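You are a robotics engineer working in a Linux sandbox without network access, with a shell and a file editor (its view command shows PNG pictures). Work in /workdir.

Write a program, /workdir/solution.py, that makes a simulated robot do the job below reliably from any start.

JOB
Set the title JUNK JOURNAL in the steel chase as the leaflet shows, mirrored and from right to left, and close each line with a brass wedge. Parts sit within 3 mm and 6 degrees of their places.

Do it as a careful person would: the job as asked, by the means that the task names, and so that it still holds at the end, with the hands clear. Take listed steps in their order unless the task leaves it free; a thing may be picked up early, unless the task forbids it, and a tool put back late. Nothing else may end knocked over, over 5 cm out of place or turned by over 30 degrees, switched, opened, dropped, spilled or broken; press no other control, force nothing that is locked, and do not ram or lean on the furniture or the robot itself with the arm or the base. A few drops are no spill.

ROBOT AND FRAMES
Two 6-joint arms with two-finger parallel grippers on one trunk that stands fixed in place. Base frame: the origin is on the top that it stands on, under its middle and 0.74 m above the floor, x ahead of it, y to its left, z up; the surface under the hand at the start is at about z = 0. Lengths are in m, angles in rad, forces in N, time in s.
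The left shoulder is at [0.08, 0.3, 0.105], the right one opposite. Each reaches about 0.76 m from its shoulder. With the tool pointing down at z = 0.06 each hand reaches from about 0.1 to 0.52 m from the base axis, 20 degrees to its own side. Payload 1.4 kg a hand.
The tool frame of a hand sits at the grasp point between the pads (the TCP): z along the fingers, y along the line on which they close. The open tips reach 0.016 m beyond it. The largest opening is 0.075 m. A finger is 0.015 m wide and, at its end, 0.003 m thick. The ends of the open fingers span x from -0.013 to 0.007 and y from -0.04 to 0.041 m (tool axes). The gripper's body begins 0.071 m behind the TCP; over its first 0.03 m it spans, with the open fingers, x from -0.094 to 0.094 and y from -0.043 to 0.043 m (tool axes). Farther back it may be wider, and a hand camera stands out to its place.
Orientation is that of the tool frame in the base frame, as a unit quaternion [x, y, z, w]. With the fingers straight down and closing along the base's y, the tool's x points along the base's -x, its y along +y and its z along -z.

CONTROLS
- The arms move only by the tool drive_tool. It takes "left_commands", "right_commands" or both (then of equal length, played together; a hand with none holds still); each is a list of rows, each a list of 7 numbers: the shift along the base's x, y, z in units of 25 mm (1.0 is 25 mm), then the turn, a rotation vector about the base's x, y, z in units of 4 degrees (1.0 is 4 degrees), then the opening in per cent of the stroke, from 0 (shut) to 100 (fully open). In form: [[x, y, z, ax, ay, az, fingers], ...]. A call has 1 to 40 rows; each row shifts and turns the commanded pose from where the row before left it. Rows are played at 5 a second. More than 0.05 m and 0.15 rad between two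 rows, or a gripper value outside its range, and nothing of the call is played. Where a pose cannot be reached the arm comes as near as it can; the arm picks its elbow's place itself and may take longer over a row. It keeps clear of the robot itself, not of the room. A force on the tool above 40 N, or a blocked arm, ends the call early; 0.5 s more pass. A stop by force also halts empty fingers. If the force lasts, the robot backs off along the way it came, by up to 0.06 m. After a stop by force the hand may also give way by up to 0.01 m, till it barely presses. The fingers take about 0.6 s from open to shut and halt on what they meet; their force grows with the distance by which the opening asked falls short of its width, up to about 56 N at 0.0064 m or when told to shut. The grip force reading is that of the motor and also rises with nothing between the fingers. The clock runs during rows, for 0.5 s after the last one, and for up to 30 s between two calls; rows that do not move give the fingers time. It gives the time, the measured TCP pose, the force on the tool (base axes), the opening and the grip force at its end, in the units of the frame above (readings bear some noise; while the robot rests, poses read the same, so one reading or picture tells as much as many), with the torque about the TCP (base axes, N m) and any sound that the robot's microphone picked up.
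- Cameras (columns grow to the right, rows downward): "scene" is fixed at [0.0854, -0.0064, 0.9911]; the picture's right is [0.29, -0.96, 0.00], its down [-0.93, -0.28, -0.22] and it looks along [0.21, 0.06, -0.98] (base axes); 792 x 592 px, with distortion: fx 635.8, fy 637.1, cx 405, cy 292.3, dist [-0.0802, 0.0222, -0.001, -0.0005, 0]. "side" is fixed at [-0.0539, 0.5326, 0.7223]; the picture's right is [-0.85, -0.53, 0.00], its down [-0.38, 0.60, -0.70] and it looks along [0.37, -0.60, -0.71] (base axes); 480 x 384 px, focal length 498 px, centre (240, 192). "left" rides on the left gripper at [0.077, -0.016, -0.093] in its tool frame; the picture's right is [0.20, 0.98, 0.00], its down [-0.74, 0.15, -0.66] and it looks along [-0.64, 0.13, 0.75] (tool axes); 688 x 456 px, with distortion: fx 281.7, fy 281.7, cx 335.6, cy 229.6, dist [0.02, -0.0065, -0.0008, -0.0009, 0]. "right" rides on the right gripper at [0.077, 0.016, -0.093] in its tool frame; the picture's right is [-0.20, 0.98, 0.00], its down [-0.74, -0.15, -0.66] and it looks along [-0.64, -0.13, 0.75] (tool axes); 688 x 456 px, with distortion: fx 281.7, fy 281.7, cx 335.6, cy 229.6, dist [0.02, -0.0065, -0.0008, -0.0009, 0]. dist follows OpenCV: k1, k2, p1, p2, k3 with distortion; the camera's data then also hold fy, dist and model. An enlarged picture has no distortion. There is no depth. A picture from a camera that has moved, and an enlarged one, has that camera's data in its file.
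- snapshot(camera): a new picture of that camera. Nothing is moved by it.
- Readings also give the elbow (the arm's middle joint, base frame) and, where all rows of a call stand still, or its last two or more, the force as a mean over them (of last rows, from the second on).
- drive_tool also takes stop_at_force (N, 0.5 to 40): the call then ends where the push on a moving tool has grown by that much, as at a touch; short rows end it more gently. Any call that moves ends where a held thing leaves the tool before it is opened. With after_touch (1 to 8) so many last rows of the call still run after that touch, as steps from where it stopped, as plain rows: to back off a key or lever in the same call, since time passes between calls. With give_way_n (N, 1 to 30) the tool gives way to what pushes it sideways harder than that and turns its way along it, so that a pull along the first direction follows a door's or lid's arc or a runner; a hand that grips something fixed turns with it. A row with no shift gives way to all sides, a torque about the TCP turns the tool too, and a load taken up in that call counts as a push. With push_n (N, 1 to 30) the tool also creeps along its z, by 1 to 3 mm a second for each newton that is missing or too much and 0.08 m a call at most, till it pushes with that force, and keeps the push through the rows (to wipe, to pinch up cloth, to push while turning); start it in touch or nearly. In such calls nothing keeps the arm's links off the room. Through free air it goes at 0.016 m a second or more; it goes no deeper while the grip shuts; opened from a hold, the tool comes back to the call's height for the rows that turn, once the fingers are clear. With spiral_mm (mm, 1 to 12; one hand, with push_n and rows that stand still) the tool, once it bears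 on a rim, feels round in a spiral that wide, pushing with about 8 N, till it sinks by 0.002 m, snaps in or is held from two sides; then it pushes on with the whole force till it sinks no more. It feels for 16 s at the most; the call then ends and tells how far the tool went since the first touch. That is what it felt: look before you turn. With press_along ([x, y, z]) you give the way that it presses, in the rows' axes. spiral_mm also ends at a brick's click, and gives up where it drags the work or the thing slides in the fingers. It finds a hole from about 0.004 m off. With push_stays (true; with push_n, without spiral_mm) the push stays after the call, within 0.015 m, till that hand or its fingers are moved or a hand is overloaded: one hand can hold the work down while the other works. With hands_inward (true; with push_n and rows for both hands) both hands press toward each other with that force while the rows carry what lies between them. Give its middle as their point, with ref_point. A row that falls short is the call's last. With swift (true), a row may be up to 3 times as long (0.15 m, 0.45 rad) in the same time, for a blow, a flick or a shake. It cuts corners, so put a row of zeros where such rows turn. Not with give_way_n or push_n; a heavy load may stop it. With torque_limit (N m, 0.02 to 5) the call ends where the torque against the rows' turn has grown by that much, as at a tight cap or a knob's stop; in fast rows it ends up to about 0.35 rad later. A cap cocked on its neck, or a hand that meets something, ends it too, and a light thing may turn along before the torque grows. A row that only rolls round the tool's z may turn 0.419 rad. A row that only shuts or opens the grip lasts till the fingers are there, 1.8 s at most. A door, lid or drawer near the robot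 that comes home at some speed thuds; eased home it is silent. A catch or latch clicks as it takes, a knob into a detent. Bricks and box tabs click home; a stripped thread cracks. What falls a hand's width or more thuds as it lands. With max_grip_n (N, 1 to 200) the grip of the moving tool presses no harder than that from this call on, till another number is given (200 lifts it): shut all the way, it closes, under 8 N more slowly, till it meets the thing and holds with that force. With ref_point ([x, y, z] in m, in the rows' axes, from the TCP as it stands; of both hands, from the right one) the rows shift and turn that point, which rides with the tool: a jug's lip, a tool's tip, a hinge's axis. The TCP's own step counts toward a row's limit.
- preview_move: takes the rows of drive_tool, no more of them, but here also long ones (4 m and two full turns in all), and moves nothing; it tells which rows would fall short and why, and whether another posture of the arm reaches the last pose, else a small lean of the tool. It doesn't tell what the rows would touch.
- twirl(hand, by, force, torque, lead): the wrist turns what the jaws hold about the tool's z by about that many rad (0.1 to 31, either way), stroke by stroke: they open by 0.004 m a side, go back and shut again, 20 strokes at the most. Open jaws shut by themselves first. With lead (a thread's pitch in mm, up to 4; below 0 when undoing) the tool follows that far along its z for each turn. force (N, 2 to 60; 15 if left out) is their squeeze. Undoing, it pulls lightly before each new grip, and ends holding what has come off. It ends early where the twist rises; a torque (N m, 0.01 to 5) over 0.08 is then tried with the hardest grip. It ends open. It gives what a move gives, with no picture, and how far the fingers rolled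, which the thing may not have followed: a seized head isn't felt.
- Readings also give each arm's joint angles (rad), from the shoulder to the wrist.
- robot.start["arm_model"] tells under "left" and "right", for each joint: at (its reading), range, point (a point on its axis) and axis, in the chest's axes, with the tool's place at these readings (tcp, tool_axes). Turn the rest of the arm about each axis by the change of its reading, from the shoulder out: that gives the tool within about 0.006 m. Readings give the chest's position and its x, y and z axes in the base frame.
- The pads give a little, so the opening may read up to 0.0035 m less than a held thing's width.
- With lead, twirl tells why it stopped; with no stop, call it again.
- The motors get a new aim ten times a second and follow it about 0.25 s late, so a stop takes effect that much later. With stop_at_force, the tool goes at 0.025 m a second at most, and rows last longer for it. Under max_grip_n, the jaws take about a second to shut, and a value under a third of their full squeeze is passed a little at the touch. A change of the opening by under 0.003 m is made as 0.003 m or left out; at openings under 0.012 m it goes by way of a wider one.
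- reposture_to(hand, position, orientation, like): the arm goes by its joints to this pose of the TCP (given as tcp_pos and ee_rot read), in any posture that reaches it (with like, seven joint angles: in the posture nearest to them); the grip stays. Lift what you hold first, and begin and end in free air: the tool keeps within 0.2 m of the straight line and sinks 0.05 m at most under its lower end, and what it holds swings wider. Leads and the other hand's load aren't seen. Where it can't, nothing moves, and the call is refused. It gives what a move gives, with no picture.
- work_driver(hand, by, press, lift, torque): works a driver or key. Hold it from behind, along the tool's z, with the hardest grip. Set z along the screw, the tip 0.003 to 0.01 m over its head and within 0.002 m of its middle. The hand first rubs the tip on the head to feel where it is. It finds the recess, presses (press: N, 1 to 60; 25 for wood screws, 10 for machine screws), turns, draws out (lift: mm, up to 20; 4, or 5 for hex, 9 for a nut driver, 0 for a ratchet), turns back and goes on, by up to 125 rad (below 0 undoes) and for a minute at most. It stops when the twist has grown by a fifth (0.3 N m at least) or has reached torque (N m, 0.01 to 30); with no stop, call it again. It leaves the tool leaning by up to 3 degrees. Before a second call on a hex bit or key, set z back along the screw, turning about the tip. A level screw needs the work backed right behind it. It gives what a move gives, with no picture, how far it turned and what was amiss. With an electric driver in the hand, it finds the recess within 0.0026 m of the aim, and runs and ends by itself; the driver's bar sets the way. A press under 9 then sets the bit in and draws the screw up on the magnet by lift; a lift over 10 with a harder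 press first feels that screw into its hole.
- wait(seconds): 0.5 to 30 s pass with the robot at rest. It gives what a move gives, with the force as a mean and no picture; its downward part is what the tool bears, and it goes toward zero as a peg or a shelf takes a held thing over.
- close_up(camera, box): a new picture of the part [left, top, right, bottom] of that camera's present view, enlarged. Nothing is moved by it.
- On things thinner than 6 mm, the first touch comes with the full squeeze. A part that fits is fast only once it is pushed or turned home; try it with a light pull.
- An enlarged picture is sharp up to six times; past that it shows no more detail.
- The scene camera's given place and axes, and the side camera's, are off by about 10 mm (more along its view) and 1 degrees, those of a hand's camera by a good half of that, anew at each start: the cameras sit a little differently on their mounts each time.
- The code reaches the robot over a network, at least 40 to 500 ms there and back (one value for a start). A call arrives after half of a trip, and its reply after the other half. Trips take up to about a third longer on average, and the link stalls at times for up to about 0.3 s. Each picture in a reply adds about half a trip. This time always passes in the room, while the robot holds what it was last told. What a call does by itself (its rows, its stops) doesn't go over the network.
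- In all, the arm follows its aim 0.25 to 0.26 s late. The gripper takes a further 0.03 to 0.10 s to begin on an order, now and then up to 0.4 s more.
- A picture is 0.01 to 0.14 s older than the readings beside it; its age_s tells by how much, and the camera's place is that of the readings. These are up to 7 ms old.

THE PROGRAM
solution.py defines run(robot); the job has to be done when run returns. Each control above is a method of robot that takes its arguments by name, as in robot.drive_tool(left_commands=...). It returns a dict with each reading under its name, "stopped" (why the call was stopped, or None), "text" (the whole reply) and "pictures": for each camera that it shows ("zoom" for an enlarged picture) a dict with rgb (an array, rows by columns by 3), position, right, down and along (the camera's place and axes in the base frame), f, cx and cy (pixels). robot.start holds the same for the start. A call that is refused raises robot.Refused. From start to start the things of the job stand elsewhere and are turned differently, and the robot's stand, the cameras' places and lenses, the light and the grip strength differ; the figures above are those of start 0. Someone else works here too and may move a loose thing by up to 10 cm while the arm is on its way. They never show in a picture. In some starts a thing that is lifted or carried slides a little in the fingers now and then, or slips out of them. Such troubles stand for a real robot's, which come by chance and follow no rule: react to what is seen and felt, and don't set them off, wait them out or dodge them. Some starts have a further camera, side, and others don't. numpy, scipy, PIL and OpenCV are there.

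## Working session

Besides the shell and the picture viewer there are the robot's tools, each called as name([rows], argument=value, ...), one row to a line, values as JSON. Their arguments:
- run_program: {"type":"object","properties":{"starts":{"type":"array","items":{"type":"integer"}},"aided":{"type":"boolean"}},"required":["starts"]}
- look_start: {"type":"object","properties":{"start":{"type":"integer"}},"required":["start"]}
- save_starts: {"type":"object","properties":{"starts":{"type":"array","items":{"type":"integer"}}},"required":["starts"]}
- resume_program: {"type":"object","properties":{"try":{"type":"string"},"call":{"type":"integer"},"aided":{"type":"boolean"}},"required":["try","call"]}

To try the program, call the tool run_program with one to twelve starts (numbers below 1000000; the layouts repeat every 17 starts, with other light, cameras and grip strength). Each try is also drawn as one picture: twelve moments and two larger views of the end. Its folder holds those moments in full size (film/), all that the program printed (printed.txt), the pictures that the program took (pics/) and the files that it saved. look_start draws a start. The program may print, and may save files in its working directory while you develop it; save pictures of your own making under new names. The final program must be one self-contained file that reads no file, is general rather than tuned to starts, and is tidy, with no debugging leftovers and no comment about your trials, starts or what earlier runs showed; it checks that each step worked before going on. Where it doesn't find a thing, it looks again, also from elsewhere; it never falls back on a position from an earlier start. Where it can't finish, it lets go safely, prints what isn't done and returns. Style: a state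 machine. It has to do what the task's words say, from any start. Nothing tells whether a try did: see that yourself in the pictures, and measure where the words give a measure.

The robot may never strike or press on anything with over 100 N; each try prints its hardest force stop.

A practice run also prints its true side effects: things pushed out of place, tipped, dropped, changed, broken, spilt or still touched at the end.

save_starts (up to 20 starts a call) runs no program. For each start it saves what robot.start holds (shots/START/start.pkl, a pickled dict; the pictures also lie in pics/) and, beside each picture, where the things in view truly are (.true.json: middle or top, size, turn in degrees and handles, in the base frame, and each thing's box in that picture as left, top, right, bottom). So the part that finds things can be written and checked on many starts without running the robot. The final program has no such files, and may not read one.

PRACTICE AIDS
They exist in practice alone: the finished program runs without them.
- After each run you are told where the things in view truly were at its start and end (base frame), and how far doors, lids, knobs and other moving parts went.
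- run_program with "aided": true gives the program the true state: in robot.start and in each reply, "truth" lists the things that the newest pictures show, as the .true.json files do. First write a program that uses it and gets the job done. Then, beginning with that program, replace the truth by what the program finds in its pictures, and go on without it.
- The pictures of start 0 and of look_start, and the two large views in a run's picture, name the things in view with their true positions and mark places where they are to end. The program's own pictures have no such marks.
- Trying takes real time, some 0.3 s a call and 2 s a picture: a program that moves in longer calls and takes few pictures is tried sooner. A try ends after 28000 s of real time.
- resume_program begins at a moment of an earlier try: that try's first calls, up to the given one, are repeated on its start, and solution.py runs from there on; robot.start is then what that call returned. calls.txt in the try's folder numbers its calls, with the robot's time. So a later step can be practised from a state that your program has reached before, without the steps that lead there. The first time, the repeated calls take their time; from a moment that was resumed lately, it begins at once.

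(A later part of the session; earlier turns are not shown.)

```bash
cd /workdir && sed -n 900,1400p solution.py
```

```text
    """The parts' places in the chase's frame: side by side, the line centred in its slot."""
    kinds, gap = line.text + WEDGE, 0.35 * MM
    edge = (sum(WIDTH[kind] + gap for kind in kinds) - gap) / 2
    for kind in kinds:
        yield Place(kind, line, pose([edge - WIDTH[kind] / 2, line.y, FLOOR]))
        edge -= WIDTH[kind] + gap


PLACES = [place for line in LINES for place in places_of(line)]


def raised(T, height):
    return pose(Z * height) @ T


def lowest(T, points):
    return carry(T, points)[:, 2].min()


def pad_below(T, level):
    """The corners of the piece of a pad that is lower than a level, for the tool pose T."""
    pad = carry(T, PAD)
    cuts = [a + (b - a) * np.clip((level - a[2]) / max(b[2] - a[2], 1e-6), 0, 0.4)
            for a, b in (pad[[1, 2]], pad[[0, 3]])]
    return np.array([pad[0], pad[1], *cuts])


def holds_for(kind, rest):
    """Tool poses on a resting part: (hold, the width between the pads, cost, fit for the chase)."""
    lying, box = resting(kind, RESTS[rest])
    leans = range(-30, 31, 10) if rest == 0 else range(-60, 61, 10)
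    depths = [GRASP_DEPTH] if rest == 0 else [GRASP_DEPTH + 4 * MM, GRASP_DEPTH - 4 * MM]
    for quarter, lean, depth in product(range(4), leans, depths):
        hold = pose(turn=Z * quarter * np.pi / 2) @ HAND_DOWN @ pose(turn=Y * lean * DEG)
        top = BODY if rest == 0 else box[2]
        hold[2, 3] = max(top - depth, 3 * MM) - lowest(hold, PAD)
        along = quarter % 2
        pad = pad_below(hold, top)[:, along]
        tip = pad[:2].mean()
        hold[along, 3] = -(tip + pad.mean()) / 2
        for_chase = rest == 0 and along == 0
        if for_chase:
            hold[0, 3] = min(hold[0, 3], box[0] / 2 - pad.max() - 1.2 * MM)
        off_centre = abs(hold[along, 3] + tip) / box[along]
        cost = (3 if rest == 0 else 0.5) * (lean * DEG) ** 2 + 4 * max(0, off_centre - 0.15)
        yield inv(lying) @ hold, box[1 - along], cost + (depth < GRASP_DEPTH), for_chase


def release_for(kind, hold, rest):
    """The pose at the origin, and its cost, in which a held part is let go so that it comes to lie like that.

    The hand can't lean far enough to tip a part by a right angle, so the part may drop the last bit."""
    lying, _ = resting(kind, RESTS[rest])
    axis = (lying @ hold)[:3, 1]
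    for tilt in (0, 10, -10, 20, -20) if abs(axis[2]) < 0.1 else ():
        T = pose(turn=axis * tilt * DEG) @ lying
        T = raised(T, -lowest(T, corners_of(SHAPES[kind].size)))
        if lowest(T @ hold, BULK) > HAND_CLEARANCE and lowest(T @ hold, PAD) > 2 * MM:
            return T, 0.05 * abs(tilt)
    return None, np.inf


def is_pinched(hold, shape):
    """Whether the tips of the pads lie on a part's side."""
    tip = carry(hold, PAD[:2].mean(axis=0) - 2 * MM * Z)
    return np.all(np.abs(tip - Z * BODY / 2) < shape.size / 2 + 3 * MM)


def distance_to_box(points, T, size):
    """How far points lie beside a box; those above it count as far away."""
    local = carry(inv(T), points) - Z * size[2] / 2
    beside = np.abs(local) - size / 2
    distance = norm(np.maximum(beside, 0), axis=1) + np.minimum(beside.max(axis=1), 0)
    top = carry(T, Z * size[2] / 2)[2] + np.abs(T[2, :3]) @ size / 2
    return np.min(distance[points[:, 2] < top + 1 * MM], initial=1)


def is_crowded(T, boxes):
    """Whether the body of the hand would come near one of the boxes."""
    low = carry(T, BULK) - 8 * MM * Z
    return low[:, 2].min() < 2 * BODY and any(distance_to_box(low, *box) < 0.03 for box in boxes)


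class Planner:
    """Chooses grasps and paths that keep the hands off the leaflets, the posts and other things."""
    FAR_EDGE = 0.47

    def __init__(self, arms):
        self.arms = arms
        self.posts = [(np.zeros(2), 0.055, 0.07), (np.zeros(2), 0.03, 0.3)]
        self.posts += [(arm.chain.points[0, :2], 0.058, 0.17) for arm in arms]
        self.snags = []

    def is_snagged(self, arm, T):
        """Whether something has gone wrong before in much the same pose of this arm."""
        return any(other is arm and is_near(T[:3, 3], [snag[:3, 3]], 20 * MM)
                   and np.sum(T[:3, :3] * snag[:3, :3]) > 1 + 2 * np.cos(8 * DEG)
                   for other, snag in self.snags)

    def room(self, arm, T, far_edge):
        """The hand's least distance from the leaflets and posts, and the way that leads off them."""
        wrist = carry(T, arm.chain.wrist_in_tool)
        outward = unit((wrist - arm.chain.points[0]) * [1, 1, 0])
        points = np.vstack([carry(T, np.r_[BULK, PAD]), wrist + 0.09 * outward - 0.03 * Z])
        gaps = [(np.min(far_edge + LEAFLET_SLOPE * points[:, 2] - points[:, 0]), -X)]
        for centre, radius, height in self.posts:
            away = points[points[:, 2] < height, :2] - centre
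            if len(away):
                gaps.append((norm(away, axis=1).min() - radius, np.r_[unit(T[:2, 3] - centre), 0]))
        return min(gaps, key=lambda gap: gap[0])

    def above(self, T):
        """The tool pose over T from which it is safe to travel with a part in the hand."""
        return raised(T, max(0, TRAVEL_HEIGHT - lowest(T, np.r_[BULK, PAD])))

    def stance(self, arm, angle):
        """An easy pose of the hand, with the arm swung outward by an angle."""
        swivel = arm.chain.points[0] * [1, 1, 0]
        return pose(swivel, Z * np.sign(swivel[1]) * angle) @ pose([0.24, 0, 0.13]) @ HAND_DOWN

    def cost(self, arm, T, is_at_thing=True):
        """How awkward a tool pose is; infinite if it can't be taken. No leaflet stands where a thing lies."""
        if lowest(T, BULK) < HAND_CLEARANCE or lowest(T, PAD) < 2 * MM or self.is_snagged(arm, T):
            return np.inf
        postures = [arm.solve(T), arm.solve(self.above(T))]
        if any(joints is None for joints in postures):
            return np.inf
        slack = min(min(arm.chain.slack(joints), arm.chain.bend(joints) / 2 - 0.17) for joints in postures)
        gap, _ = self.room(arm, T, max(self.FAR_EDGE, is_at_thing * (T[0, 3] + 0.035)))
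        if slack < 0.05 or gap < -8 * MM:
            return np.inf
        return 6 * max(0, 0.15 - slack) + 100 * max(0, 15 * MM - gap)

    @staticmethod
    def has_room(arm, T, boxes):
        """Whether the hand can take the pose T without coming near the table or one of the boxes."""
        is_high = lowest(T, BULK) > HAND_CLEARANCE / 2 and lowest(T, PAD) > 0
        return is_high and not is_crowded(T, boxes) and arm.solve(T) is not None

    def can_set(self, arm, shape, goal, hold):
        """Whether a part that is held like that can be set, clear of the rim and of its neighbour."""
        overhang = pad_below(hold, BODY)[:, 0].max() - shape.size[0] / 2
        is_clear = overhang < 3.5 * MM and lowest(hold, PAD) > RIM - FLOOR - MM
        return is_clear and arm.solve(goal @ hold) is not None

    @staticmethod
    def opening_for(T, width, boxes):
        """The widest opening with which the fingers come down beside other things, and the grasp's cost."""
        if is_crowded(T, boxes):
            return width, np.inf
        pad = pad_below(T, lowest(T, PAD) + 15 * MM)
        outline = carry(inv(T), np.vstack([trace(pad, 3 * MM)[0], pad]))
        boxes = [box for box in boxes if norm(box[0][:2, 3] - T[:2, 3]) < 0.06 + norm(box[1]) / 2]

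        def gap(play):
            fingers = np.vstack([np.vstack(both_fingers(outline + Y * thick, width + 2 * play))
                                 for thick in (0, 5 * MM)])
            return min((distance_to_box(carry(T, fingers), *box) for box in boxes), default=1)

        play = next((play for play in (8 * MM, 6 * MM, 4 * MM) if gap(play) > play / 2), 2.5 * MM)
        pinches_neighbour = gap(-2 * MM) < 0
        return width + 2 * play, 50 * (8 * MM - play) + 600 * max(0, MM - gap(play)) + 2 * pinches_neighbour

    def plans(self, part, goal, boxes, spots, is_due):
        """Ways to bring a part to its goal, or else to a spot from which it is easier to do."""
        picks = []
        for arm, start in product(self.arms, part.twins):
            for hold, width, cost, for_chase in holds_for(part.kind, Part(part.kind, start).rest):
                cost += self.cost(arm, start @ hold) + 0.02 * norm(six_of(inv(start) @ goal)[3:])
                if cost < np.inf:
                    span = 42 * MM if part.is_vague else width
                    opening, squeeze = self.opening_for(start @ hold, span, boxes)
                    cost += squeeze
                    picks.append(Plan(cost, arm, part, start, hold, width, opening, goal, for_chase))
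        plans = [pick._replace(cost=pick.cost + self.cost(pick.arm, goal @ pick.hold))
                 for pick in picks if pick.is_final and is_due and not part.is_vague]
        if min((plan.cost for plan in plans), default=np.inf) > 2.5:
            plans += self.detours(part, picks, goal, boxes, spots)
        return [plan for plan in plans if plan.cost < np.inf]

    def next_holds(self, kind, rest, goal):
        """The best few (cost, arm, hold) with which a part that lies like that is brought further."""
        options = []
        for arm, (hold, _, cost, for_chase) in product(self.arms, holds_for(kind, rest)):
            if for_chase:
                options.append((cost + self.cost(arm, goal @ hold), arm, hold))
            elif rest:
                better = [other for other in range(6) if TIPS[other] < TIPS[rest]]
                cost += min(release_for(kind, hold, other)[1] for other in better)
                options.append((cost + 4 * TIPS[rest], arm, hold))
        return sorted(options, key=lambda option: option[0])[:8 if rest else 4]

    def detours(self, part, picks, goal, boxes, spots):
        """Plans that put the part down again: turned, nearer to an arm, or tipped toward upright."""
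        for rest in (rest for rest in range(6) if TIPS[rest] <= TIPS[part.rest]):
            lying, _ = resting(part.kind, RESTS[rest])
            releases = ((pick, *release_for(part.kind, pick.hold, rest)) for pick in picks)
            able = sorted((pick._replace(cost=pick.cost + cost, goal=T, is_final=False)
                           for pick, T, cost in releases if pick.cost + cost < np.inf), key=COST)
            holds = self.next_holds(part.kind, rest, goal) if able else []
            for spot, yaw in product(spots, np.arange(12) * 30 * DEG):
                stop = pose(spot, Z * yaw)
                onward = min((cost + self.cost(arm, stop @ lying @ hold) for cost, arm, hold in holds),
                             default=np.inf)
                onward += 2.5 + 2 * (norm(spot - part.T[:3, 3]) + norm(spot - goal[:3, 3]))
                for pick in able[:8] if onward < np.inf else ():
                    tool = stop @ pick.goal @ pick.hold
                    cost = pick.cost + onward + self.cost(pick.arm, tool)
                    if cost < np.inf and not is_crowded(tool, boxes):
                        yield pick._replace(cost=cost, goal=stop @ pick.goal)

    def viewpoints(self, arm, point, count):
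        """Up to `count` tool poses from which the hand's camera sees a point, from all round it."""
        found = []
        for yaw in np.arange(12) * 30 * DEG:
            options = []
            for lean, distance in product((0, 15, -15, 30, 45), (0.11, 0.15, 0.2, 0.27)):
                T = pose(point, Z * yaw) @ HAND_DOWN @ pose(turn=Y * lean * DEG) @ pose(-Z * distance)
                if lowest(T, np.r_[BULK, PAD]) > TRAVEL_HEIGHT + 20 * MM:
                    options.append((self.cost(arm, T, False) + 10 * distance + abs(lean) * DEG, T))
            cost, T = min(options, key=lambda option: option[0])
            if cost < 3.6:
                found.append(T)
        found.sort(key=lambda T: arm.solve(T)[5])
        return [found[round(k)] for k in np.linspace(0, len(found) - 1, min(count, len(found)))]

    def route(self, arm, T):
        """Waypoints from where the arm is to T, bent around whatever the plain way would come near."""
        path = arm.ramp(arm.joints, arm.reach(T), 20 * MM)
        waypoints = []
        for k, joints in enumerate(path[:-1]):
            between = arm.chain.forward(joints + arm.calibration.offsets(arm.side))
            gap, way = self.room(arm, between, self.FAR_EDGE)
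            freedom = min(k + 1, len(path) - 1 - k) * 25 * MM
            bent = arm.solve(self.above(pose(way * np.clip(15 * MM - gap, 0, freedom)) @ between))
            waypoints.append(joints if bent is None else bent)
        waypoints.append(path[-1])
        return waypoints



# ---------------------------------------------------------------- what lies on the bench

SURE = 0.72
LIKELY = 0.6
# How far a fit may stray from its guess: along, then about, the shape's own axes.
ON_TABLE = [5 * MM, 5 * MM, 6 * MM, 2 * DEG, 2 * DEG, 6 * DEG]
IN_SLOT = [3 * MM, 1 * MM, 0.03 * MM, 0.1 * DEG, 0.1 * DEG, 3 * DEG]
ANYHOW = [8 * MM] * 3 + [8 * DEG] * 3


def rank_of(match):
    """A wedge's plain outline also fits a letter's block, so a letter that fits counts for more."""
    return match.support + 0.2 * (match.shape.kind != WEDGE)


def identify(view, point):
    """The part that stands upright near a point, or None."""
    guesses = [(SHAPES[kind], pose(point * [1, 1, 0], Z * yaw * DEG))
               for kind in WIDTH for yaw in range(0, 180 if kind in SYMMETRIC else 360, 10)]
    matches = [refine(view, shape, T, ON_TABLE) for _, shape, T in search(view, guesses, 14 * MM)[:8]]
    matches = [match for match in matches if match.support > SURE and match.seen > 0.5]
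    return max(matches, key=rank_of, default=None)


def evidence(view, match):
    """The length of confirmed edge less that of unconfirmed edge, in model points."""
    return (2 * match.support - 1) * len(view.edges_of(match.shape, match.T).points)


def total_evidence(views, reading):
    return sum(map(evidence, views, reading))


def grounded(match, ceiling):
    """A wrong face of a part can fit too, at a wrong distance. So a match counts only if it rests low."""
    foot = lowest(match.T, corners_of(match.shape.size))
    return match if -14 * MM < foot < ceiling + 14 * MM else match._replace(support=0.0)


def find_box(view, point, kinds, ceiling):
    """The best fit of a part that lies or leans in any way near a point."""
    turns = [pose(turn=Z * yaw * DEG) @ pose(turn=X * tilt * DEG) @ pose(turn=axis * np.pi / 2)
             for axis in (0 * X, Y, Z) for tilt in range(0, 360, 15) for yaw in range(0, 180, 12)]
    guesses = [(SHAPES[kind], pose(point) @ turn @ pose(-Z * BODY / 2)) for kind in kinds for turn in turns]
    found = search(view, guesses, 16 * MM, pose(point))[:25]
    matches = [grounded(refine(view, shape, T, ANYHOW), ceiling) for _, shape, T in found]
    return max(matches, key=partial(evidence, view))


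def reading_of(views, box, kinds, ceiling):
    """The way of filling a box with a part that the views confirm best, as one match for each view."""
    readings = []
    for kind, rest, quarter in product(kinds, RESTS, range(4)):
        T = box.T @ pose(Z * BODY / 2, Z * quarter * np.pi / 2) @ rest @ pose(-Z * BODY / 2)
        guesses, plane = [(SHAPES[kind], T)], pose(centre_of(T))
        matches = [locate(view, guesses, 6 * MM, ANYHOW, plane=plane) for view in views]
        readings.append([grounded(match, ceiling) for match in matches])
    return max(readings, key=partial(total_evidence, views))


def read_part(views, point, kinds, ceiling, earlier):
    """What the views show at a point, given the reading of all but the last; empty if it is no part."""
    match = None if earlier else identify(views[0], point)
    if match and match.shape.kind != WEDGE:
        return [match]
    readings = [reading_of(views, max(earlier, key=merit_of), kinds, ceiling)] if earlier else []
    if not readings or merit_of(readings[0][-1]) < 0.8:
        box = find_box(views[-1], point, kinds, ceiling)
        readings += [reading_of(views, box, kinds, ceiling)] if merit_of(box) > 0.5 else []
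    best = max(readings, key=partial(total_evidence, views), default=[])
    return best if any(merit_of(match) > 0.5 for match in best) else []


def shows_letter(views, reading):
    """Whether the last view leaves no doubt, since it shows the letter itself."""
    if not reading or reading[-1].shape.kind == WEDGE:
        return False
    match = reading[-1]
    return merit_of(match) > SURE and unit(views[-1].eye - centre_of(match.T)) @ match.T[:3, 2] > 0.4


def is_brass(view, T):
    """Whether the top of a wedge at T is yellow or dazzles. The end of an empty slot has the same outline."""
    rgb, shown = view.flatten(T @ pose(Z * BODY), 4, MM)
    red, _, blue = np.moveaxis(rgb, -1, 0)
    return np.mean(shown & ((blue < 0.7 * red) | (red > 190))) > 0.5


def find_chase_near(view, T, spread):
    """The chase's fit at T or a little along its slots; failing that, in a wider and wider circle."""
    fits = [refine(view, CHASE, T @ pose(X * shift * MM), spread) for shift in (0, -4, 4, -8, 8)]
    match = max(fits, key=lambda fit: merit_of(fit) + 0.02 * (fit is fits[0]))
    for turns, radius in ((range(-8, 9, 2), 0.05), (range(0, 360, 3), 0.15)):
        if merit_of(match) < 0.85:
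            found = locate(view, turns_of(CHASE, T, turns), radius, [10 * MM] * 3 + [3 * DEG] * 3)
            match = found if merit_of(found) > merit_of(match) + 0.1 else match
    return match


class Bench:
    """The chase, the parts that are seated in it (in its frame), the loose parts, and other things."""

    def __init__(self):
        self.chase = np.eye(4)
        self.seated = {}
        self.loose = []
        self.clutter = []

    def move_chase(self, T):
        """Gives the chase a new pose. Loose parts that lie on it go along."""
        for part in self.strays:
            part.T = T @ inv(self.chase) @ part.T
        self.chase = T

    @property
    def strays(self):
        return [part for part in self.loose if self.is_on_chase(part.centre)]

    @property
    def empty(self):
        return [place for place in PLACES if place not in self.seated]

    @property
    def missing(self):
        return Counter(place.kind for place in self.empty) - Counter(part.kind for part in self.loose)

    @property
    def surplus(self):
        return Counter(part.kind for part in self.loose) - Counter(place.kind for place in self.empty)

    def boxes(self, but=None):
        """The boxes of the parts, but for one loose part or place."""
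        seated = [Part(place.kind, self.chase @ T) for place, T in self.seated.items() if place is not but]
        return [part.box for part in self.loose + seated if part is not but]

    def obstacles(self, but=None):
        return self.boxes(but) + [(self.chase @ T, size) for T, size in WALLS]

    def explains(self, point):
        distance = (12 if self.is_on_chase(point) and point[2] > RIM else 19) * MM
        return any(norm(point - centre_of(T)) < distance for T, _ in self.boxes())

    def double_of(self, part):
        return next((other for other in self.loose if other.is_like(part)), None)

    def part_of(self, reading):
        """The part that a reading shows, or None. The leaflets' drawings look like parts that lean or lie."""
        if not reading:
            return None
        part, least = Part(reading[-1].shape.kind, max(reading, key=merit_of).T), SURE
        if part.centre[0] > Planner.FAR_EDGE and not self.is_on_chase(part.centre):
            if part.up[2] < np.cos(10 * DEG):
                return None
            least = 0.85 if part.rest or part.kind == WEDGE else SURE
        return part if np.median([merit_of(match) for match in reading]) > least else None

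    def note(self, part):
        """Takes in a part that was seen closely."""
        double = self.double_of(part)
        if double:
            double.T = part.T
        elif not self.explains(part.centre):
            self.loose.append(part)

    def is_on_chase(self, point):
        return is_over(self.chase, point)

    def ceiling_at(self, point):
        """The highest level on which a part may rest near a point."""
        is_near_chase = distance_to_box(point[None] * [1, 1, 0], self.chase, CHASE_SIZE) < BODY
        return FLOOR + BODY if is_near_chase else 0

    def is_in_slot(self, T, place):
        """Whether a part at T stands in the slot so that it only has to be slid to its place."""
        return is_within(six_of(inv(self.chase @ place.T) @ T), 10, 3, 5, 10, 10, 12)

    def stand_in(self, point):
        """A vague part for what lies askew at a point of the chase."""
        return Part(next(iter(self.missing)), pose([*point[:2], FLOOR], Z * yaw_of(self.chase)), True)

    def unseat(self, place):
        self.loose.append(Part(place.kind, self.chase @ self.seated.pop(place)))

    def free_spots(self, part):
        """Clear places on the table, between the arms and the chase, to put a part down on."""
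        things = [other.centre for other in self.loose if other is not part] + self.clutter
        grid = [np.array([x, y, 0]) for x in np.arange(0.18, 0.4, 0.035)
                for y in self.chase[1, 3] * 0.7 + np.arange(-0.21, 0.22, 0.035)]
        free = [spot for spot in [part.T[:3, 3] * [1, 1, 0], *grid]
                if all(norm((spot - thing)[:2]) > 60 * MM for thing in things)
                and distance_to_box(spot[None], self.chase, CHASE_SIZE) > 45 * MM]
        spots = []
        for spot in sorted(free, key=lambda spot: norm(spot - part.centre) + abs(spot[0] - 0.24)):
            if all(norm(spot - other) > 0.08 for other in spots):
                spots.append(spot)
        return spots[:7]

    def fit_chase(self, view, in_hand=()):
        """Corrects the chase's pose by a close-up."""
        view.blockers = [*self.boxes(), *in_hand]
        match = refine(view, CHASE, self.chase, [1.5 * MM] * 3 + [0.3 * DEG] * 3)
        if match.support > 0.5:
            self.move_chase(match.T)
        return match.support > 0.5

    def anchor(self, view, in_hand=(), but=None):
        """Seen lengthwise, the chase's edges hardly tell how far along it things are; its letters do."""
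        shifts = []
        for place, T in self.seated.items():
            if place is not but and place.kind != WEDGE and view.shows(carry(self.chase @ T, Z * BODY)):
                seen = self.fit_seated(view, place, in_hand)
                shifts += [] if seen is None else [seen[0, 3] - T[0, 3]]
        shift = np.median(shifts or [0])
        self.move_chase(self.chase @ pose(X * (shift - np.clip(shift, -0.7 * MM, 0.7 * MM))))

    def fit_loose(self, view, part, radius):
        """The best match of a loose part near its pose. In a slot, the chase tells its height."""
        spread = ON_TABLE if tilt_of(part.T) < 6 * DEG else ANYHOW
        if self.is_on_chase(part.centre):
            radius, local = min(radius, 8 * MM), inv(self.chase) @ part.T
            if spread is ON_TABLE and abs(local[2, 3] - FLOOR) < 4.5 * MM and self.fit_chase(view):
                part.T, spread = self.chase @ upright(local, FLOOR), IN_SLOT
        view.blockers = self.obstacles(part)
        guesses = turns_of(part.shape, part.T, range(-10, 11, 5))
        return locate(view, guesses, radius, spread, plane=pose(part.centre))

    def fit_seated(self, view, place, in_hand=()):
        """The pose in the chase at which a close-up shows a place's part standing, or None."""
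        view.blockers = [*self.obstacles(place), *in_hand]
        guesses = turns_of(SHAPES[place.kind], self.chase @ place.T, (-4, 0, 4))
        radius, least = (4 * MM, 0.75) if place.kind == WEDGE else (9 * MM, LIKELY)
        match = locate(view, guesses, radius, IN_SLOT, tries=2)
        if match.support > least and match.seen > 0.25 and (place.kind != WEDGE or is_brass(view, match.T)):
            return inv(self.chase) @ match.T
        return None


# ---------------------------------------------------------------- the job

PARKS = (1.5, 1.05, 1.9, 0.2)
PATIENCE = 14
UNSLIPPED = [0.07 * MM, 0.3 * MM, 0.07 * MM, 0.1 * DEG, 0.2 * DEG, 0.1 * DEG]
SLIPPED = [3 * MM, 0.1 * MM, 5 * MM, 0.1 * DEG, 30 * DEG, 0.1 * DEG]


class Setback(Exception):
    """A step didn't work; the state machine goes on with the state that is named."""

    def __init__(self, reason, state):
        super().__init__(reason)
        self.state = state


class Typesetter:
    """The state machine. Each state is a method that returns the next state."""

    def __init__(self, robot):
        self.robot = robot
        self.calibration = Calibration()
        self.arms = [Arm(robot, side, self.calibration) for side in SIDES]
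```

```bash
cd /workdir && sed -n 1400,1700p solution.py
```

```text
        self.arms = [Arm(robot, side, self.calibration) for side in SIDES]
        self.cameras = [Camera(robot, name) for name in ("scene", "side") if name in robot.start["pictures"]]
        self.planner = Planner(self.arms)
        self.bench = Bench()
        self.plan = None
        self.held, self.held_support = None, 0
        self.misfits = 0
        self.leads, self.examined, self.lost = [], [], []
        self.hidden = set()
        self.setbacks = Counter()
        self.troubles = Setback, Interrupted, ValueError, cv2.error, robot.Refused

    def run(self):
        state = self.find_chase
        try:
            while state and self.setbacks[self.place] < PATIENCE:
                try:
                    state = state()
                except self.troubles as trouble:
                    print(f"{state.__name__}: {trouble}")
                    self.setbacks[self.place] += 1
                    self.planner.snags.append((self.arm, self.arm.tool))
                    state = trouble.state if isinstance(trouble, Setback) else self.recover
        finally:
            self.finish()

    @property
    def place(self):
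        """The first place that is still empty."""
        return next(iter(self.bench.empty), None)

    @property
    def in_hand(self):
        """The held part's box, as a list that may be empty."""
        return [] if self.held is None else [(self.arm.tool @ self.held, self.plan.part.shape.size)]

    # Moves that several states share

    def nearest_arm(self, point):
        return min(self.arms, key=lambda arm: norm(arm.chain.points[0] - point))

    def travel(self, arm, T, opening=None):
        """Lifts the hand clear and takes it to T, if need be by way of a pose in front of the shoulder."""
        planner = self.planner
        clear = planner.above(arm.tool)
        if clear[2, 3] > arm.tool[2, 3] + 10 * MM:
            outward = unit((clear[:3, 3] - arm.chain.points[0]) * [1, 1, 0])
            lifts = (pose(outward * shift * MM) @ clear for shift in (0, 10, -10, 25, -25, 45))
            arm.move(next(filter(arm.may_visit, lifts), clear))
        if not arm.may_follow(planner.route(arm, T)):
            arm.play(planner.route(arm, planner.stance(arm, 0)))
            if not arm.may_follow(planner.route(arm, T)):
                planner.snags.append((arm, T))
                raise Interrupted("the robot's body is in the way")
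        arm.grip = opening or arm.grip
        arm.play(planner.route(arm, T))

    def park(self, arm, angle=PARKS[0]):
        T = self.planner.stance(arm, angle)
        if norm(arm.tool[:3, 3] - T[:3, 3]) > 0.04:
            self.travel(arm, T)

    def hover(self, T, opening=None):
        """Takes the working hand over T. After a setback it checks where the arm comes to rest."""
        self.travel(self.arm, self.planner.above(T), opening)
        if self.setbacks[self.place]:
            self.arm.trim()

    def take_turn(self, arm):
        """Gives the room over the table to one arm."""
        for other in self.arms:
            if other is not arm:
                self.park(other)
        self.arm = arm

    def overviews(self):
        """Yields the fixed cameras again and again, with the arms in one posture after another."""
        for angle in PARKS:
            for arm in self.arms:
                self.park(arm, angle)
            yield from self.cameras

    def tour(self, arm, point, count):
        """Takes the open hand to viewpoints all round a point, and yields at each."""
        self.take_turn(arm)
        viewpoints = self.planner.viewpoints(arm, point, count)
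        ways = [norm(arm.solve(T) - arm.joints) for T in viewpoints]
        for T in viewpoints[::-1] if ways and ways[-1] < ways[0] else viewpoints:
            try:
                self.travel(arm, T)
            except Interrupted:
                continue
            if arm.grip < FULL_OPENING:
                arm.set_grip(FULL_OPENING)
            yield

    def steer(self, *aims):
        """Glides the held part through poses in the chase's frame. Returns the pose that it is seen in."""
        bench = self.bench
        self.arm.settle(*(bench.chase @ aim @ inv(self.held) for aim in aims), is_free=aims[-1][2, 3] > RIM)
        view, match = self.look_at_held()
        if match.support < 0.5 * self.held_support and match.seen > 0.3:
            raise Setback("the part has shifted in the fingers", self.recover)
        if not bench.fit_chase(view, self.in_hand):
            raise Setback("the chase isn't where it was seen", self.recover)
        bench.anchor(view, self.in_hand)
        return inv(bench.chase) @ self.arm.tool @ self.held

    def aim(self, shift, z):
        """A pose for the held part, shifted along the line from its place.

        A part that meets the rim creeps away from the shoulder, so the aim is a little on the near side."""
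        inward = unit(carry(inv(self.bench.chase @ self.place.T), self.arm.chain.points[0]))
        return self.place.T @ pose([shift, 0.4 * MM * inward[1], z - FLOOR])

    def let_go(self):
        """Opens the fingers and lifts them off. Returns the part's pose."""
        arm = self.arm
        T, self.held = arm.tool @ self.held, None
        arm.set_grip(arm.opening + 9 * MM)
        arm.move(raised(arm.tool, 25 * MM), stride=5 * MM)
        return T

    # Looks that several states share

    def sight_chase(self):
        """Finds the chase with the working hand's camera and learns from it."""
        arm, bench = self.arm, self.bench
        bench.move_chase(self.calibration.chase)
        view = arm.look(blockers=bench.boxes() + self.in_hand)
        spread = np.array([10 * MM] * 3 + [3 * DEG] * 3) / (4 if arm.is_calibrated else 1)
        match = find_chase_near(view, bench.chase, spread)
        if merit_of(match) < LIKELY:
            return False
        bench.move_chase(match.T)
        if self.in_hand:
            bench.anchor(view, self.in_hand)
        seen = inv(arm.camera) @ bench.chase
        if not arm.learn_from_chase(bench.chase):
            self.calibration.put_chase(bench.chase, 10 * MM)
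        bench.move_chase(arm.camera @ seen)
        return True

    def sight_part(self, part, radius=6 * MM, least=0.5):
        """Finds a loose part near where it is expected. Returns the view and the match."""
        view = self.arm.look(part.centre, 28 * MM + 0.8 * radius)
        match = self.bench.fit_loose(view, part, radius)
        if merit_of(match) < least:
            self.doubt(part)
            raise Setback(f"{part.kind} isn't where it was seen", self.survey)
        part.T = match.T
        return view, match

    def doubt(self, part):
        """Forgets a part; only a hand's camera may tell what lies there."""
        self.bench.loose.remove(part)
        self.lost.append(part.centre)

    def look_at_held(self):
        """A close-up of the held part, and its fit there if it sits in the fingers as it did."""
        tool = self.arm.tool
        view = self.arm.look(centre_of(tool @ self.held), 50 * MM, self.bench.obstacles())
        return view, refine(view, HeldShape(self.plan.part.shape, self.held), tool, UNSLIPPED)

    def measure_slip(self):
        """Between the pads the part lies in shadow, so a slip counts only if the picture is plain."""
        (view, match), tool = self.look_at_held(), self.arm.tool
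        if match.support < 0.55:
            guesses = [(match.shape, tool @ pose(Z * depth * MM, Y * turn * DEG))
                       for turn in range(-45, 46, 5) for depth in (0, 6)]
            across = pose(tool[:3, 3] - view.eye) @ view.T
            found = search(view, guesses, 8 * MM, across)[:6]
            slips = [refine(view, shape, T, SLIPPED, tool) for _, shape, T in found]
            slips = [slip for slip in slips if is_pinched(inv(slip.T @ self.held) @ tool, slip.shape.shape)
                     and slip.support > match.support + 0.2]
            match = max([match, *slips], key=partial(evidence, view))
        self.held, self.held_support = inv(tool) @ match.T @ self.held, match.support

    def align(self, camera):
        """Corrects a fixed camera's pose by where it sees the chase, of which an arm may hide half."""
        bench = self.bench
        view = camera.look(bench.chase[:3, 3], 0.16, bench.boxes())
        match = locate(view, turns_of(CHASE, bench.chase, range(-4, 5, 2)), 60 * MM, [0.02] * 6)
        if merit_of(match) > max(0.45, camera.merit - 0.1):
            camera.T, camera.merit = bench.chase @ inv(match.T) @ camera.T, merit_of(match)

    def search_with(self, camera, earlier):
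        """Names the things that a fixed camera sees. Those that it can't be sure of become leads."""
        bench, is_first = self.bench, not earlier and not self.bench.seated
        for point in blobs_in(camera.look(), bench.chase[:3, 3], 0.5, bench.chase)[:30]:
            if not bench.missing or bench.explains(point) or is_near(point, bench.clutter):
                continue
            part = next((part for part in earlier if is_near(point, [part.centre])), None)
            if not (part or bench.is_on_chase(point) or is_near(point, self.lost, 25 * MM)):
                match = identify(camera.look(point), point)
                trusts_wedge = is_first and point[0] < Planner.FAR_EDGE
                if match and (match.shape.kind != WEDGE or trusts_wedge and match.support > 0.82):
                    part = Part(match.shape.kind, upright(match.T))
            if part is None:
                self.add_lead(point)
            elif not (bench.explains(part.centre) or bench.double_of(part)):
                bench.loose.append(part)
        for part in [part for part in bench.loose if part.kind in bench.surplus and bench.missing]:
            self.doubt(part)
            self.add_lead(part.centre)

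    def add_lead(self, point):
        if not is_near(point, self.leads + self.examined, 20 * MM):
            self.leads.append(point)

    def spot(self, lead):
        """The unknown thing that the hand's camera sees at a lead. Others that it sees become leads."""
        bench, view = self.bench, self.arm.look()
        for T, size in bench.boxes():
            view.mask(carry(T, corners_of(size)))
        blobs = [blob + bench.is_on_chase(blob) * (view.eye - blob) * FLOOR / (view.eye - blob)[2]
                 for blob in blobs_in(view, lead, 0.17, bench.chase)]
        blobs = [blob for blob in blobs if not bench.explains(blob)]
        point = next((blob for blob in blobs if is_near(blob, [lead], 30 * MM)), None)
        for blob in blobs[:3]:
            if blob is point:
                self.examined.append(point)
            else:
                self.add_lead(blob)
        return point

    # States that find things

    def find_chase(self):
        guesses = [(CHASE, pose([0.38, -0.1, 0], Z * yaw * DEG)) for yaw in range(0, 360, 4)]
        matches = []
        for camera in self.overviews():
            matches.append(locate(camera.look(), guesses, 0.45, [0.02] * 5 + [0.1], tries=4, grain=3 * MM))
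            if merit_of(matches[-1]) > SURE:
                break
        match = max(matches, key=merit_of)
        if merit_of(match) < 0.35:
            raise Setback("the chase isn't seen", self.find_chase)
        self.calibration.put_chase(match.T, 25 * MM)
        self.arm = self.nearest_arm(match.T[:3, 3])
        return self.calibrate

    def calibrate(self):
        arm, sightings = self.arm, []
        for _ in self.tour(arm, self.calibration.chase[:3, 3], 5):
            arm.knows_fingers = arm.knows_fingers or arm.find_fingers()
            sightings.append(self.sight_chase())
        if sightings and not any(sightings):
            raise Setback("the hand's camera doesn't see the chase", self.find_chase)
        arm.is_calibrated = True
        return self.choose if self.bench.loose or self.leads else self.survey

    def survey(self):
        """Looks for the loose parts with the fixed cameras, and notes where to look for the rest."""
        bench = self.bench
        bench.move_chase(self.calibration.chase)
        earlier, bench.loose = bench.loose, []
        self.leads, self.examined = [], []
        for camera in self.overviews():
            self.align(camera)
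            self.search_with(camera, earlier)
            self.leads = [lead for lead in self.leads if not bench.explains(lead)]
            is_promising = self.lost and is_near(self.lost[-1], self.leads, 0.12)
            if not bench.missing or is_promising and camera is self.cameras[-1]:
                break
        bench.loose += [part for part in earlier if part.kind in bench.missing
                        and not (bench.explains(part.centre) or bench.double_of(part))]
        if not (bench.missing or earlier or bench.seated):
            bench.clutter = list(self.leads)
        sweep = [bench.chase[:3, 3] * Y + [x, y, 0] for x in (0.2, 0.42) for y in (0, -0.22, 0.22)]
        for point in self.lost[-1:] + sweep:
            self.add_lead(np.r_[point[:2], BODY / 2])
        return self.choose

    def examine(self):
        """Looks closely and from all sides at what lies at the next lead."""
        bench, arm, lead = self.bench, self.arm, self.leads.pop(0)
        self.examined.append(lead)
        views, reading, sightings = [], [], []
        for count, _ in enumerate(self.tour(arm, lead, 4)):
            if bench.is_on_chase(lead):
                self.sight_chase()
            point = centre_of(reading[-1].T) if reading else self.spot(lead)
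            if point is not None:
                sightings += [] if reading else [point]
                views.append(arm.look(point, 40 * MM, bench.obstacles()))
                reading = read_part(views, point, bench.missing, bench.ceiling_at(lead), reading)
            if not reading:
                views = []
            if shows_letter(views, reading) or count and not reading:
                break
        part = bench.part_of(reading)
        if part:
            tries = 1 if tilt_of(part.T) > 8 * DEG else 2
            is_stuck = bench.is_on_chase(part.centre) and self.setbacks[self.place] > tries
            bench.note(bench.stand_in(part.centre) if is_stuck else part)
        elif sightings and bench.is_on_chase(sightings[0]):
            bench.note(bench.stand_in(np.mean(sightings, axis=0)))
        return self.choose
```

```bash
cd /workdir && sed -n 1700,1970p solution.py
```

```text
    def inspect(self):
        """Looks at the seated parts from several sides, and takes back those that don't sit well."""
        bench = self.bench
        seated = list(bench.seated)
        unknown = [place for place in bench.empty
                   if place in self.hidden or place is self.place and place.kind in bench.missing]
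        if not seated and not unknown:
            return self.survey if bench.missing else self.choose
        middle, poses, views = self.calibration.chase[:3, 3], {place: [] for place in seated + unknown}, 0
        for _ in self.tour(self.nearest_arm(middle), middle, 4):
            if self.sight_chase():
                view = self.arm.look(carry(bench.chase, Z * RIM), 85 * MM)
                views += bench.fit_chase(view)
                for place in poses:
                    T = bench.fit_seated(view, place)
                    poses[place] += [] if T is None else [six_of(T)]
        if not views:
            raise Setback("the hand's camera doesn't see the chase", self.find_chase)
        for place, found in poses.items():
            if len(found) >= (2 if place in unknown else 1):
                bench.seated[place] = nudge(np.median(found, axis=0))
                if not place.fits(bench.seated[place]):
                    bench.unseat(place)
            elif place in seated:
                self.hidden.add(place)
                self.lost.append(centre_of(bench.chase @ bench.seated.pop(place)))
        state = self.survey if bench.missing else self.choose
        if any(place not in bench.seated for place in seated):
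            raise Setback("a part doesn't sit in its place", state)
        return state

    # States that move parts

    def choose(self):
        bench, place = self.bench, self.place
        if place is None:
            return None
        bench.move_chase(self.calibration.chase)
        if not bench.missing or len(self.examined) >= 30:
            self.leads, self.examined = [], []
        if self.leads and not bench.strays:
            likely = self.lost[-3:] or [bench.chase[:3, 3]]
            self.leads.sort(key=lambda lead: norm(lead - likely, axis=1).min())
            self.arm = self.nearest_arm(self.leads[0])
            return self.examine if self.arm.is_calibrated else self.calibrate
        parts, is_due = self.next_parts()
        plans = [plan for part in parts
                 for plan in self.planner.plans(part, bench.chase @ place.T, bench.obstacles(part),
                                                bench.free_spots(part), is_due)]
        if not plans:
            for part in parts:
                self.doubt(part)
            self.planner.snags.clear()
            self.setbacks[place] += 3
            raise Setback(f"no {place.kind} is in reach", self.survey)
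        self.plan = plan = min(plans, key=COST)
        plan.part.T, self.misfits = plan.start, 0
        self.take_turn(plan.arm)
        if not plan.arm.is_calibrated:
            return self.calibrate
        barred = [T for T in (plan.start @ plan.hold, plan.goal @ plan.hold)
                  if not plan.arm.may_visit(self.planner.above(T), T)]
        self.planner.snags += [(plan.arm, T) for T in barred]
        return self.choose if barred else self.fish if plan.part.is_vague else self.approach

    def next_parts(self):
        """What to take, and whether it may be set at once. Parts that are in the way come first."""
        bench, place = self.bench, self.place
        right = [part for part in bench.loose if part.kind == place.kind]
        standing = [part for part in right
                    if not part.is_vague and any(bench.is_in_slot(T, place) for T in part.twins)]
        if standing:
            return standing, True
        if place in self.hidden and bench.strays:
            return bench.strays, False
        for later in PLACES[PLACES.index(place):]:
            if right and later.line is place.line and later in bench.seated:
                bench.unseat(later)
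        return bench.strays or right, len(bench.strays) < 2 and all(part in right for part in bench.strays)

    def approach(self):
        """Looks at the part from over it, and makes sure that it is what it was taken for."""
        arm, plan, part = self.arm, self.plan, self.plan.part
        self.hover(part.T @ plan.hold, plan.opening)
        if self.bench.is_on_chase(part.centre):
            self.sight_chase()
        view, match = self.sight_part(part, 32 * MM, SURE if part.kind == WEDGE else LIKELY)
        if tilt_of(part.T) < 5 * DEG and not self.bench.is_on_chase(part.centre):
            rival = identify(view, part.centre)
            is_better = rival and rank_of(rival) > rank_of(match) + 0.08
            if is_better and not part.is_like(Part(rival.shape.kind, rival.T)):
                part.kind, part.T = rival.shape.kind, rival.T
                raise Setback("a part was misread", self.survey)
            seen = inv(arm.camera) @ part.T
            arm.learn_from_table(part.T)
            part.T = arm.camera @ seen
        if arm.solve(part.T @ plan.hold) is None:
            raise Setback(f"{part.kind} needs another grasp", self.choose)
        return self.grasp

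    def grasp(self):
        arm, plan, part = self.arm, self.plan, self.plan.part
        gate = pose(part.up * (GRASP_DEPTH + 8 * MM)) @ part.T @ plan.hold
        arm.move(gate)
        if plan.opening < plan.width + 15 * MM:
            arm.settle(gate)
            self.sight_part(part)
        for slack in (1, 1, 1.3, 2):
            arm.settle(part.T @ plan.hold)
            self.sight_part(part)
            if is_within((part.T @ plan.hold - arm.tool)[:3, 3] / slack, 1.6, 1.6, 2.2):
                break
        else:
            self.doubt(part)
            raise Setback(f"the fingers don't come down beside {part.kind}", self.survey)
        error = six_of(inv(arm.tool) @ part.T @ plan.hold)
        self.held, self.held_support = nudge(error * [1, 0, 1, 0, 1, 0]) @ inv(plan.hold), 0
        self.bench.loose.remove(part)
        arm.set_grip(0)
        if not -4.5 * MM < arm.opening - plan.width < 2.5 * MM:
            self.lost.append(centre_of(self.let_go()))
            raise Setback(f"the fingers didn't close on {part.kind}", self.survey)
        if plan.is_final and self.bench.is_in_slot(part.T, self.place):
            return self.slide_home
        return self.carry if plan.is_final else self.set_down

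    def fish(self):
        """Closes the fingers on whatever lies askew in the chase, so that it can be put on the table."""
        arm, plan, part = self.arm, self.plan, self.plan.part
        self.hover(part.T @ plan.hold, plan.opening)
        self.sight_chase()
        self.doubt(part)
        arm.move(raised(part.T @ plan.hold, 25 * MM))
        arm.settle(part.T @ plan.hold, is_free=False)
        arm.set_grip(0)
        if arm.opening < 8 * MM:
            raise Setback("the fingers didn't close on what lies in the chase", self.inspect)
        self.held = inv(plan.hold)
        return self.set_down

    def carry(self):
        goal = self.calibration.chase @ pose(X * ASIDE) @ self.place.T
        self.hover(goal @ inv(self.held))
        if not self.sight_chase():
            raise Setback("the chase isn't seen", self.recover)
        self.measure_slip()
        return self.line_up

    def line_up(self):
        shape, aim = self.plan.part.shape, self.aim(self.place.entry, RIM + 3.5 * MM)
        way = [self.aim(ASIDE, FLOOR + BODY + 8 * MM), self.aim(ASIDE, RIM + 6 * MM)]
        for slack in (1, 1, 1, 1.3, 1.3, 1.6):
            if not self.planner.can_set(self.arm, shape, self.bench.chase @ aim, inv(self.held)):
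                raise Setback("the part has slipped too far to be set", self.put_aside)
            error = six_of(inv(aim) @ self.steer(*way, aim))
            if is_within(error / slack, 1.4, 0.7, 3.5, 2.5, 2.5, 1.5):
                return self.lower
            if error[2] > 7 * MM:
                break
            way = []
        raise Setback("the part doesn't come in line with the slot", self.recover)

    def lower(self):
        place = self.place
        seen = self.steer(self.aim(place.entry, FLOOR + 2 * MM), self.aim(place.push, FLOOR + MM),
                          self.aim(place.push, FLOOR - MM))
        if seen[2, 3] > FLOOR + 5 * MM:
            raise Setback("the part doesn't enter the slot", self.recover)
        return self.release if place.fits(seen) else self.slide_home

    def slide_home(self):
        place = self.place
        for slack in (1, 1.4, 1.8):
            depth = 1.8 * MM * slack
            seen = self.steer(self.aim(place.push, FLOOR + MM), self.aim(place.push, FLOOR - depth))
            if place.fits(seen, slack):
                return self.release
        raise Setback("the part doesn't go home", self.recover)

    def release(self):
        bench, place = self.bench, self.place
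        bench.seated[place] = place.T
        centre = centre_of(self.let_go())
        view = self.arm.look(centre, 65 * MM)
        if not bench.fit_chase(view):
            return self.inspect
        bench.anchor(view, but=place)
        seen = bench.fit_seated(view, place)
        if seen is None or not place.fits(seen):
            return self.inspect
        bench.seated[place] = seen
        self.planner.snags.clear()
        self.lost.clear()
        return self.choose if bench.empty else self.inspect

    def set_down(self):
        """Puts the held part on the table. One that may have tipped over there is examined anew."""
        arm, bench, plan = self.arm, self.bench, self.plan
        planned = plan.goal @ plan.hold
        self.hover(planned)
        if not plan.part.is_vague:
            self.measure_slip()
        T = plan.goal @ inv(self.held)
        if not self.planner.has_room(arm, T, bench.obstacles()):
            T = raised(planned, max(0, -lowest(planned @ self.held, corners_of(plan.part.shape.size))))
        arm.move(raised(T, 5 * MM))
        if (arm.tool - T)[2, 3] < 13 * MM:
            arm.settle(raised(T, -1.5 * MM), is_free=False)
        if (arm.tool - T)[2, 3] > 11 * MM:
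            bench.clutter.append(plan.goal[:3, 3])
            raise Setback("something lies on the spot", self.put_aside)
        part = Part(plan.part.kind, self.let_go())
        state = self.inspect if self.misfits or bench.is_on_chase(plan.start[:3, 3]) else self.choose
        if plan.part.is_vague or max(tilt_of(plan.start), tilt_of(part.T)) > 8 * DEG:
            self.lost.append(part.centre)
            self.leads, self.examined = [part.centre], []
        else:
            bench.loose.append(part)
            self.sight_part(part, 8 * MM)
        return state

    def recover(self):
        """Tries the chase again with a part that is still held, or notes where it was lost."""
        arm = self.arm
        if self.held is None:
            return self.inspect
        arm.set_grip(0)
        if arm.opening < 8 * MM:
            self.lost.append(centre_of(arm.tool @ self.held))
            self.held = None
            return self.inspect
        self.misfits += 1
        return self.carry if self.plan.is_final and self.misfits < 3 else self.put_aside

    def put_aside(self):
        """Finds a spot for the held part, from where it can be taken anew."""
        bench, plan = self.bench, self.plan
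        picks, spots = [plan._replace(cost=0, hold=inv(self.held))], bench.free_spots(plan.part)
        detours = self.planner.detours(plan.part, picks, bench.chase @ self.place.T, bench.obstacles(), spots)
        put_back = plan._replace(cost=99, goal=plan.start, is_final=False)
        self.plan = min([put_back, *detours], key=COST)
        self.misfits += 1
        return self.set_down

    def finish(self):
        """Puts down what is still held, takes the hands clear, and tells what isn't done."""
        if self.held is not None:
            with suppress(*self.troubles):
                self.put_aside()
                self.set_down()
        if self.held is not None:
            with suppress(*self.troubles):
                self.arm.move(raised(self.arm.tool, -(self.arm.tool @ self.held)[2, 3]), stop_at_force=6)
            with suppress(*self.troubles):
                self.let_go()
        for arm in self.arms:
            with suppress(*self.troubles):
                self.park(arm)
        left = [f"{place.kind} of {place.line.text}" for place in self.bench.empty]
        print("Not set: " + ", ".join(left) if left else "Both lines are set and wedged.")


def run(robot):
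    Typesetter(robot).run()
```

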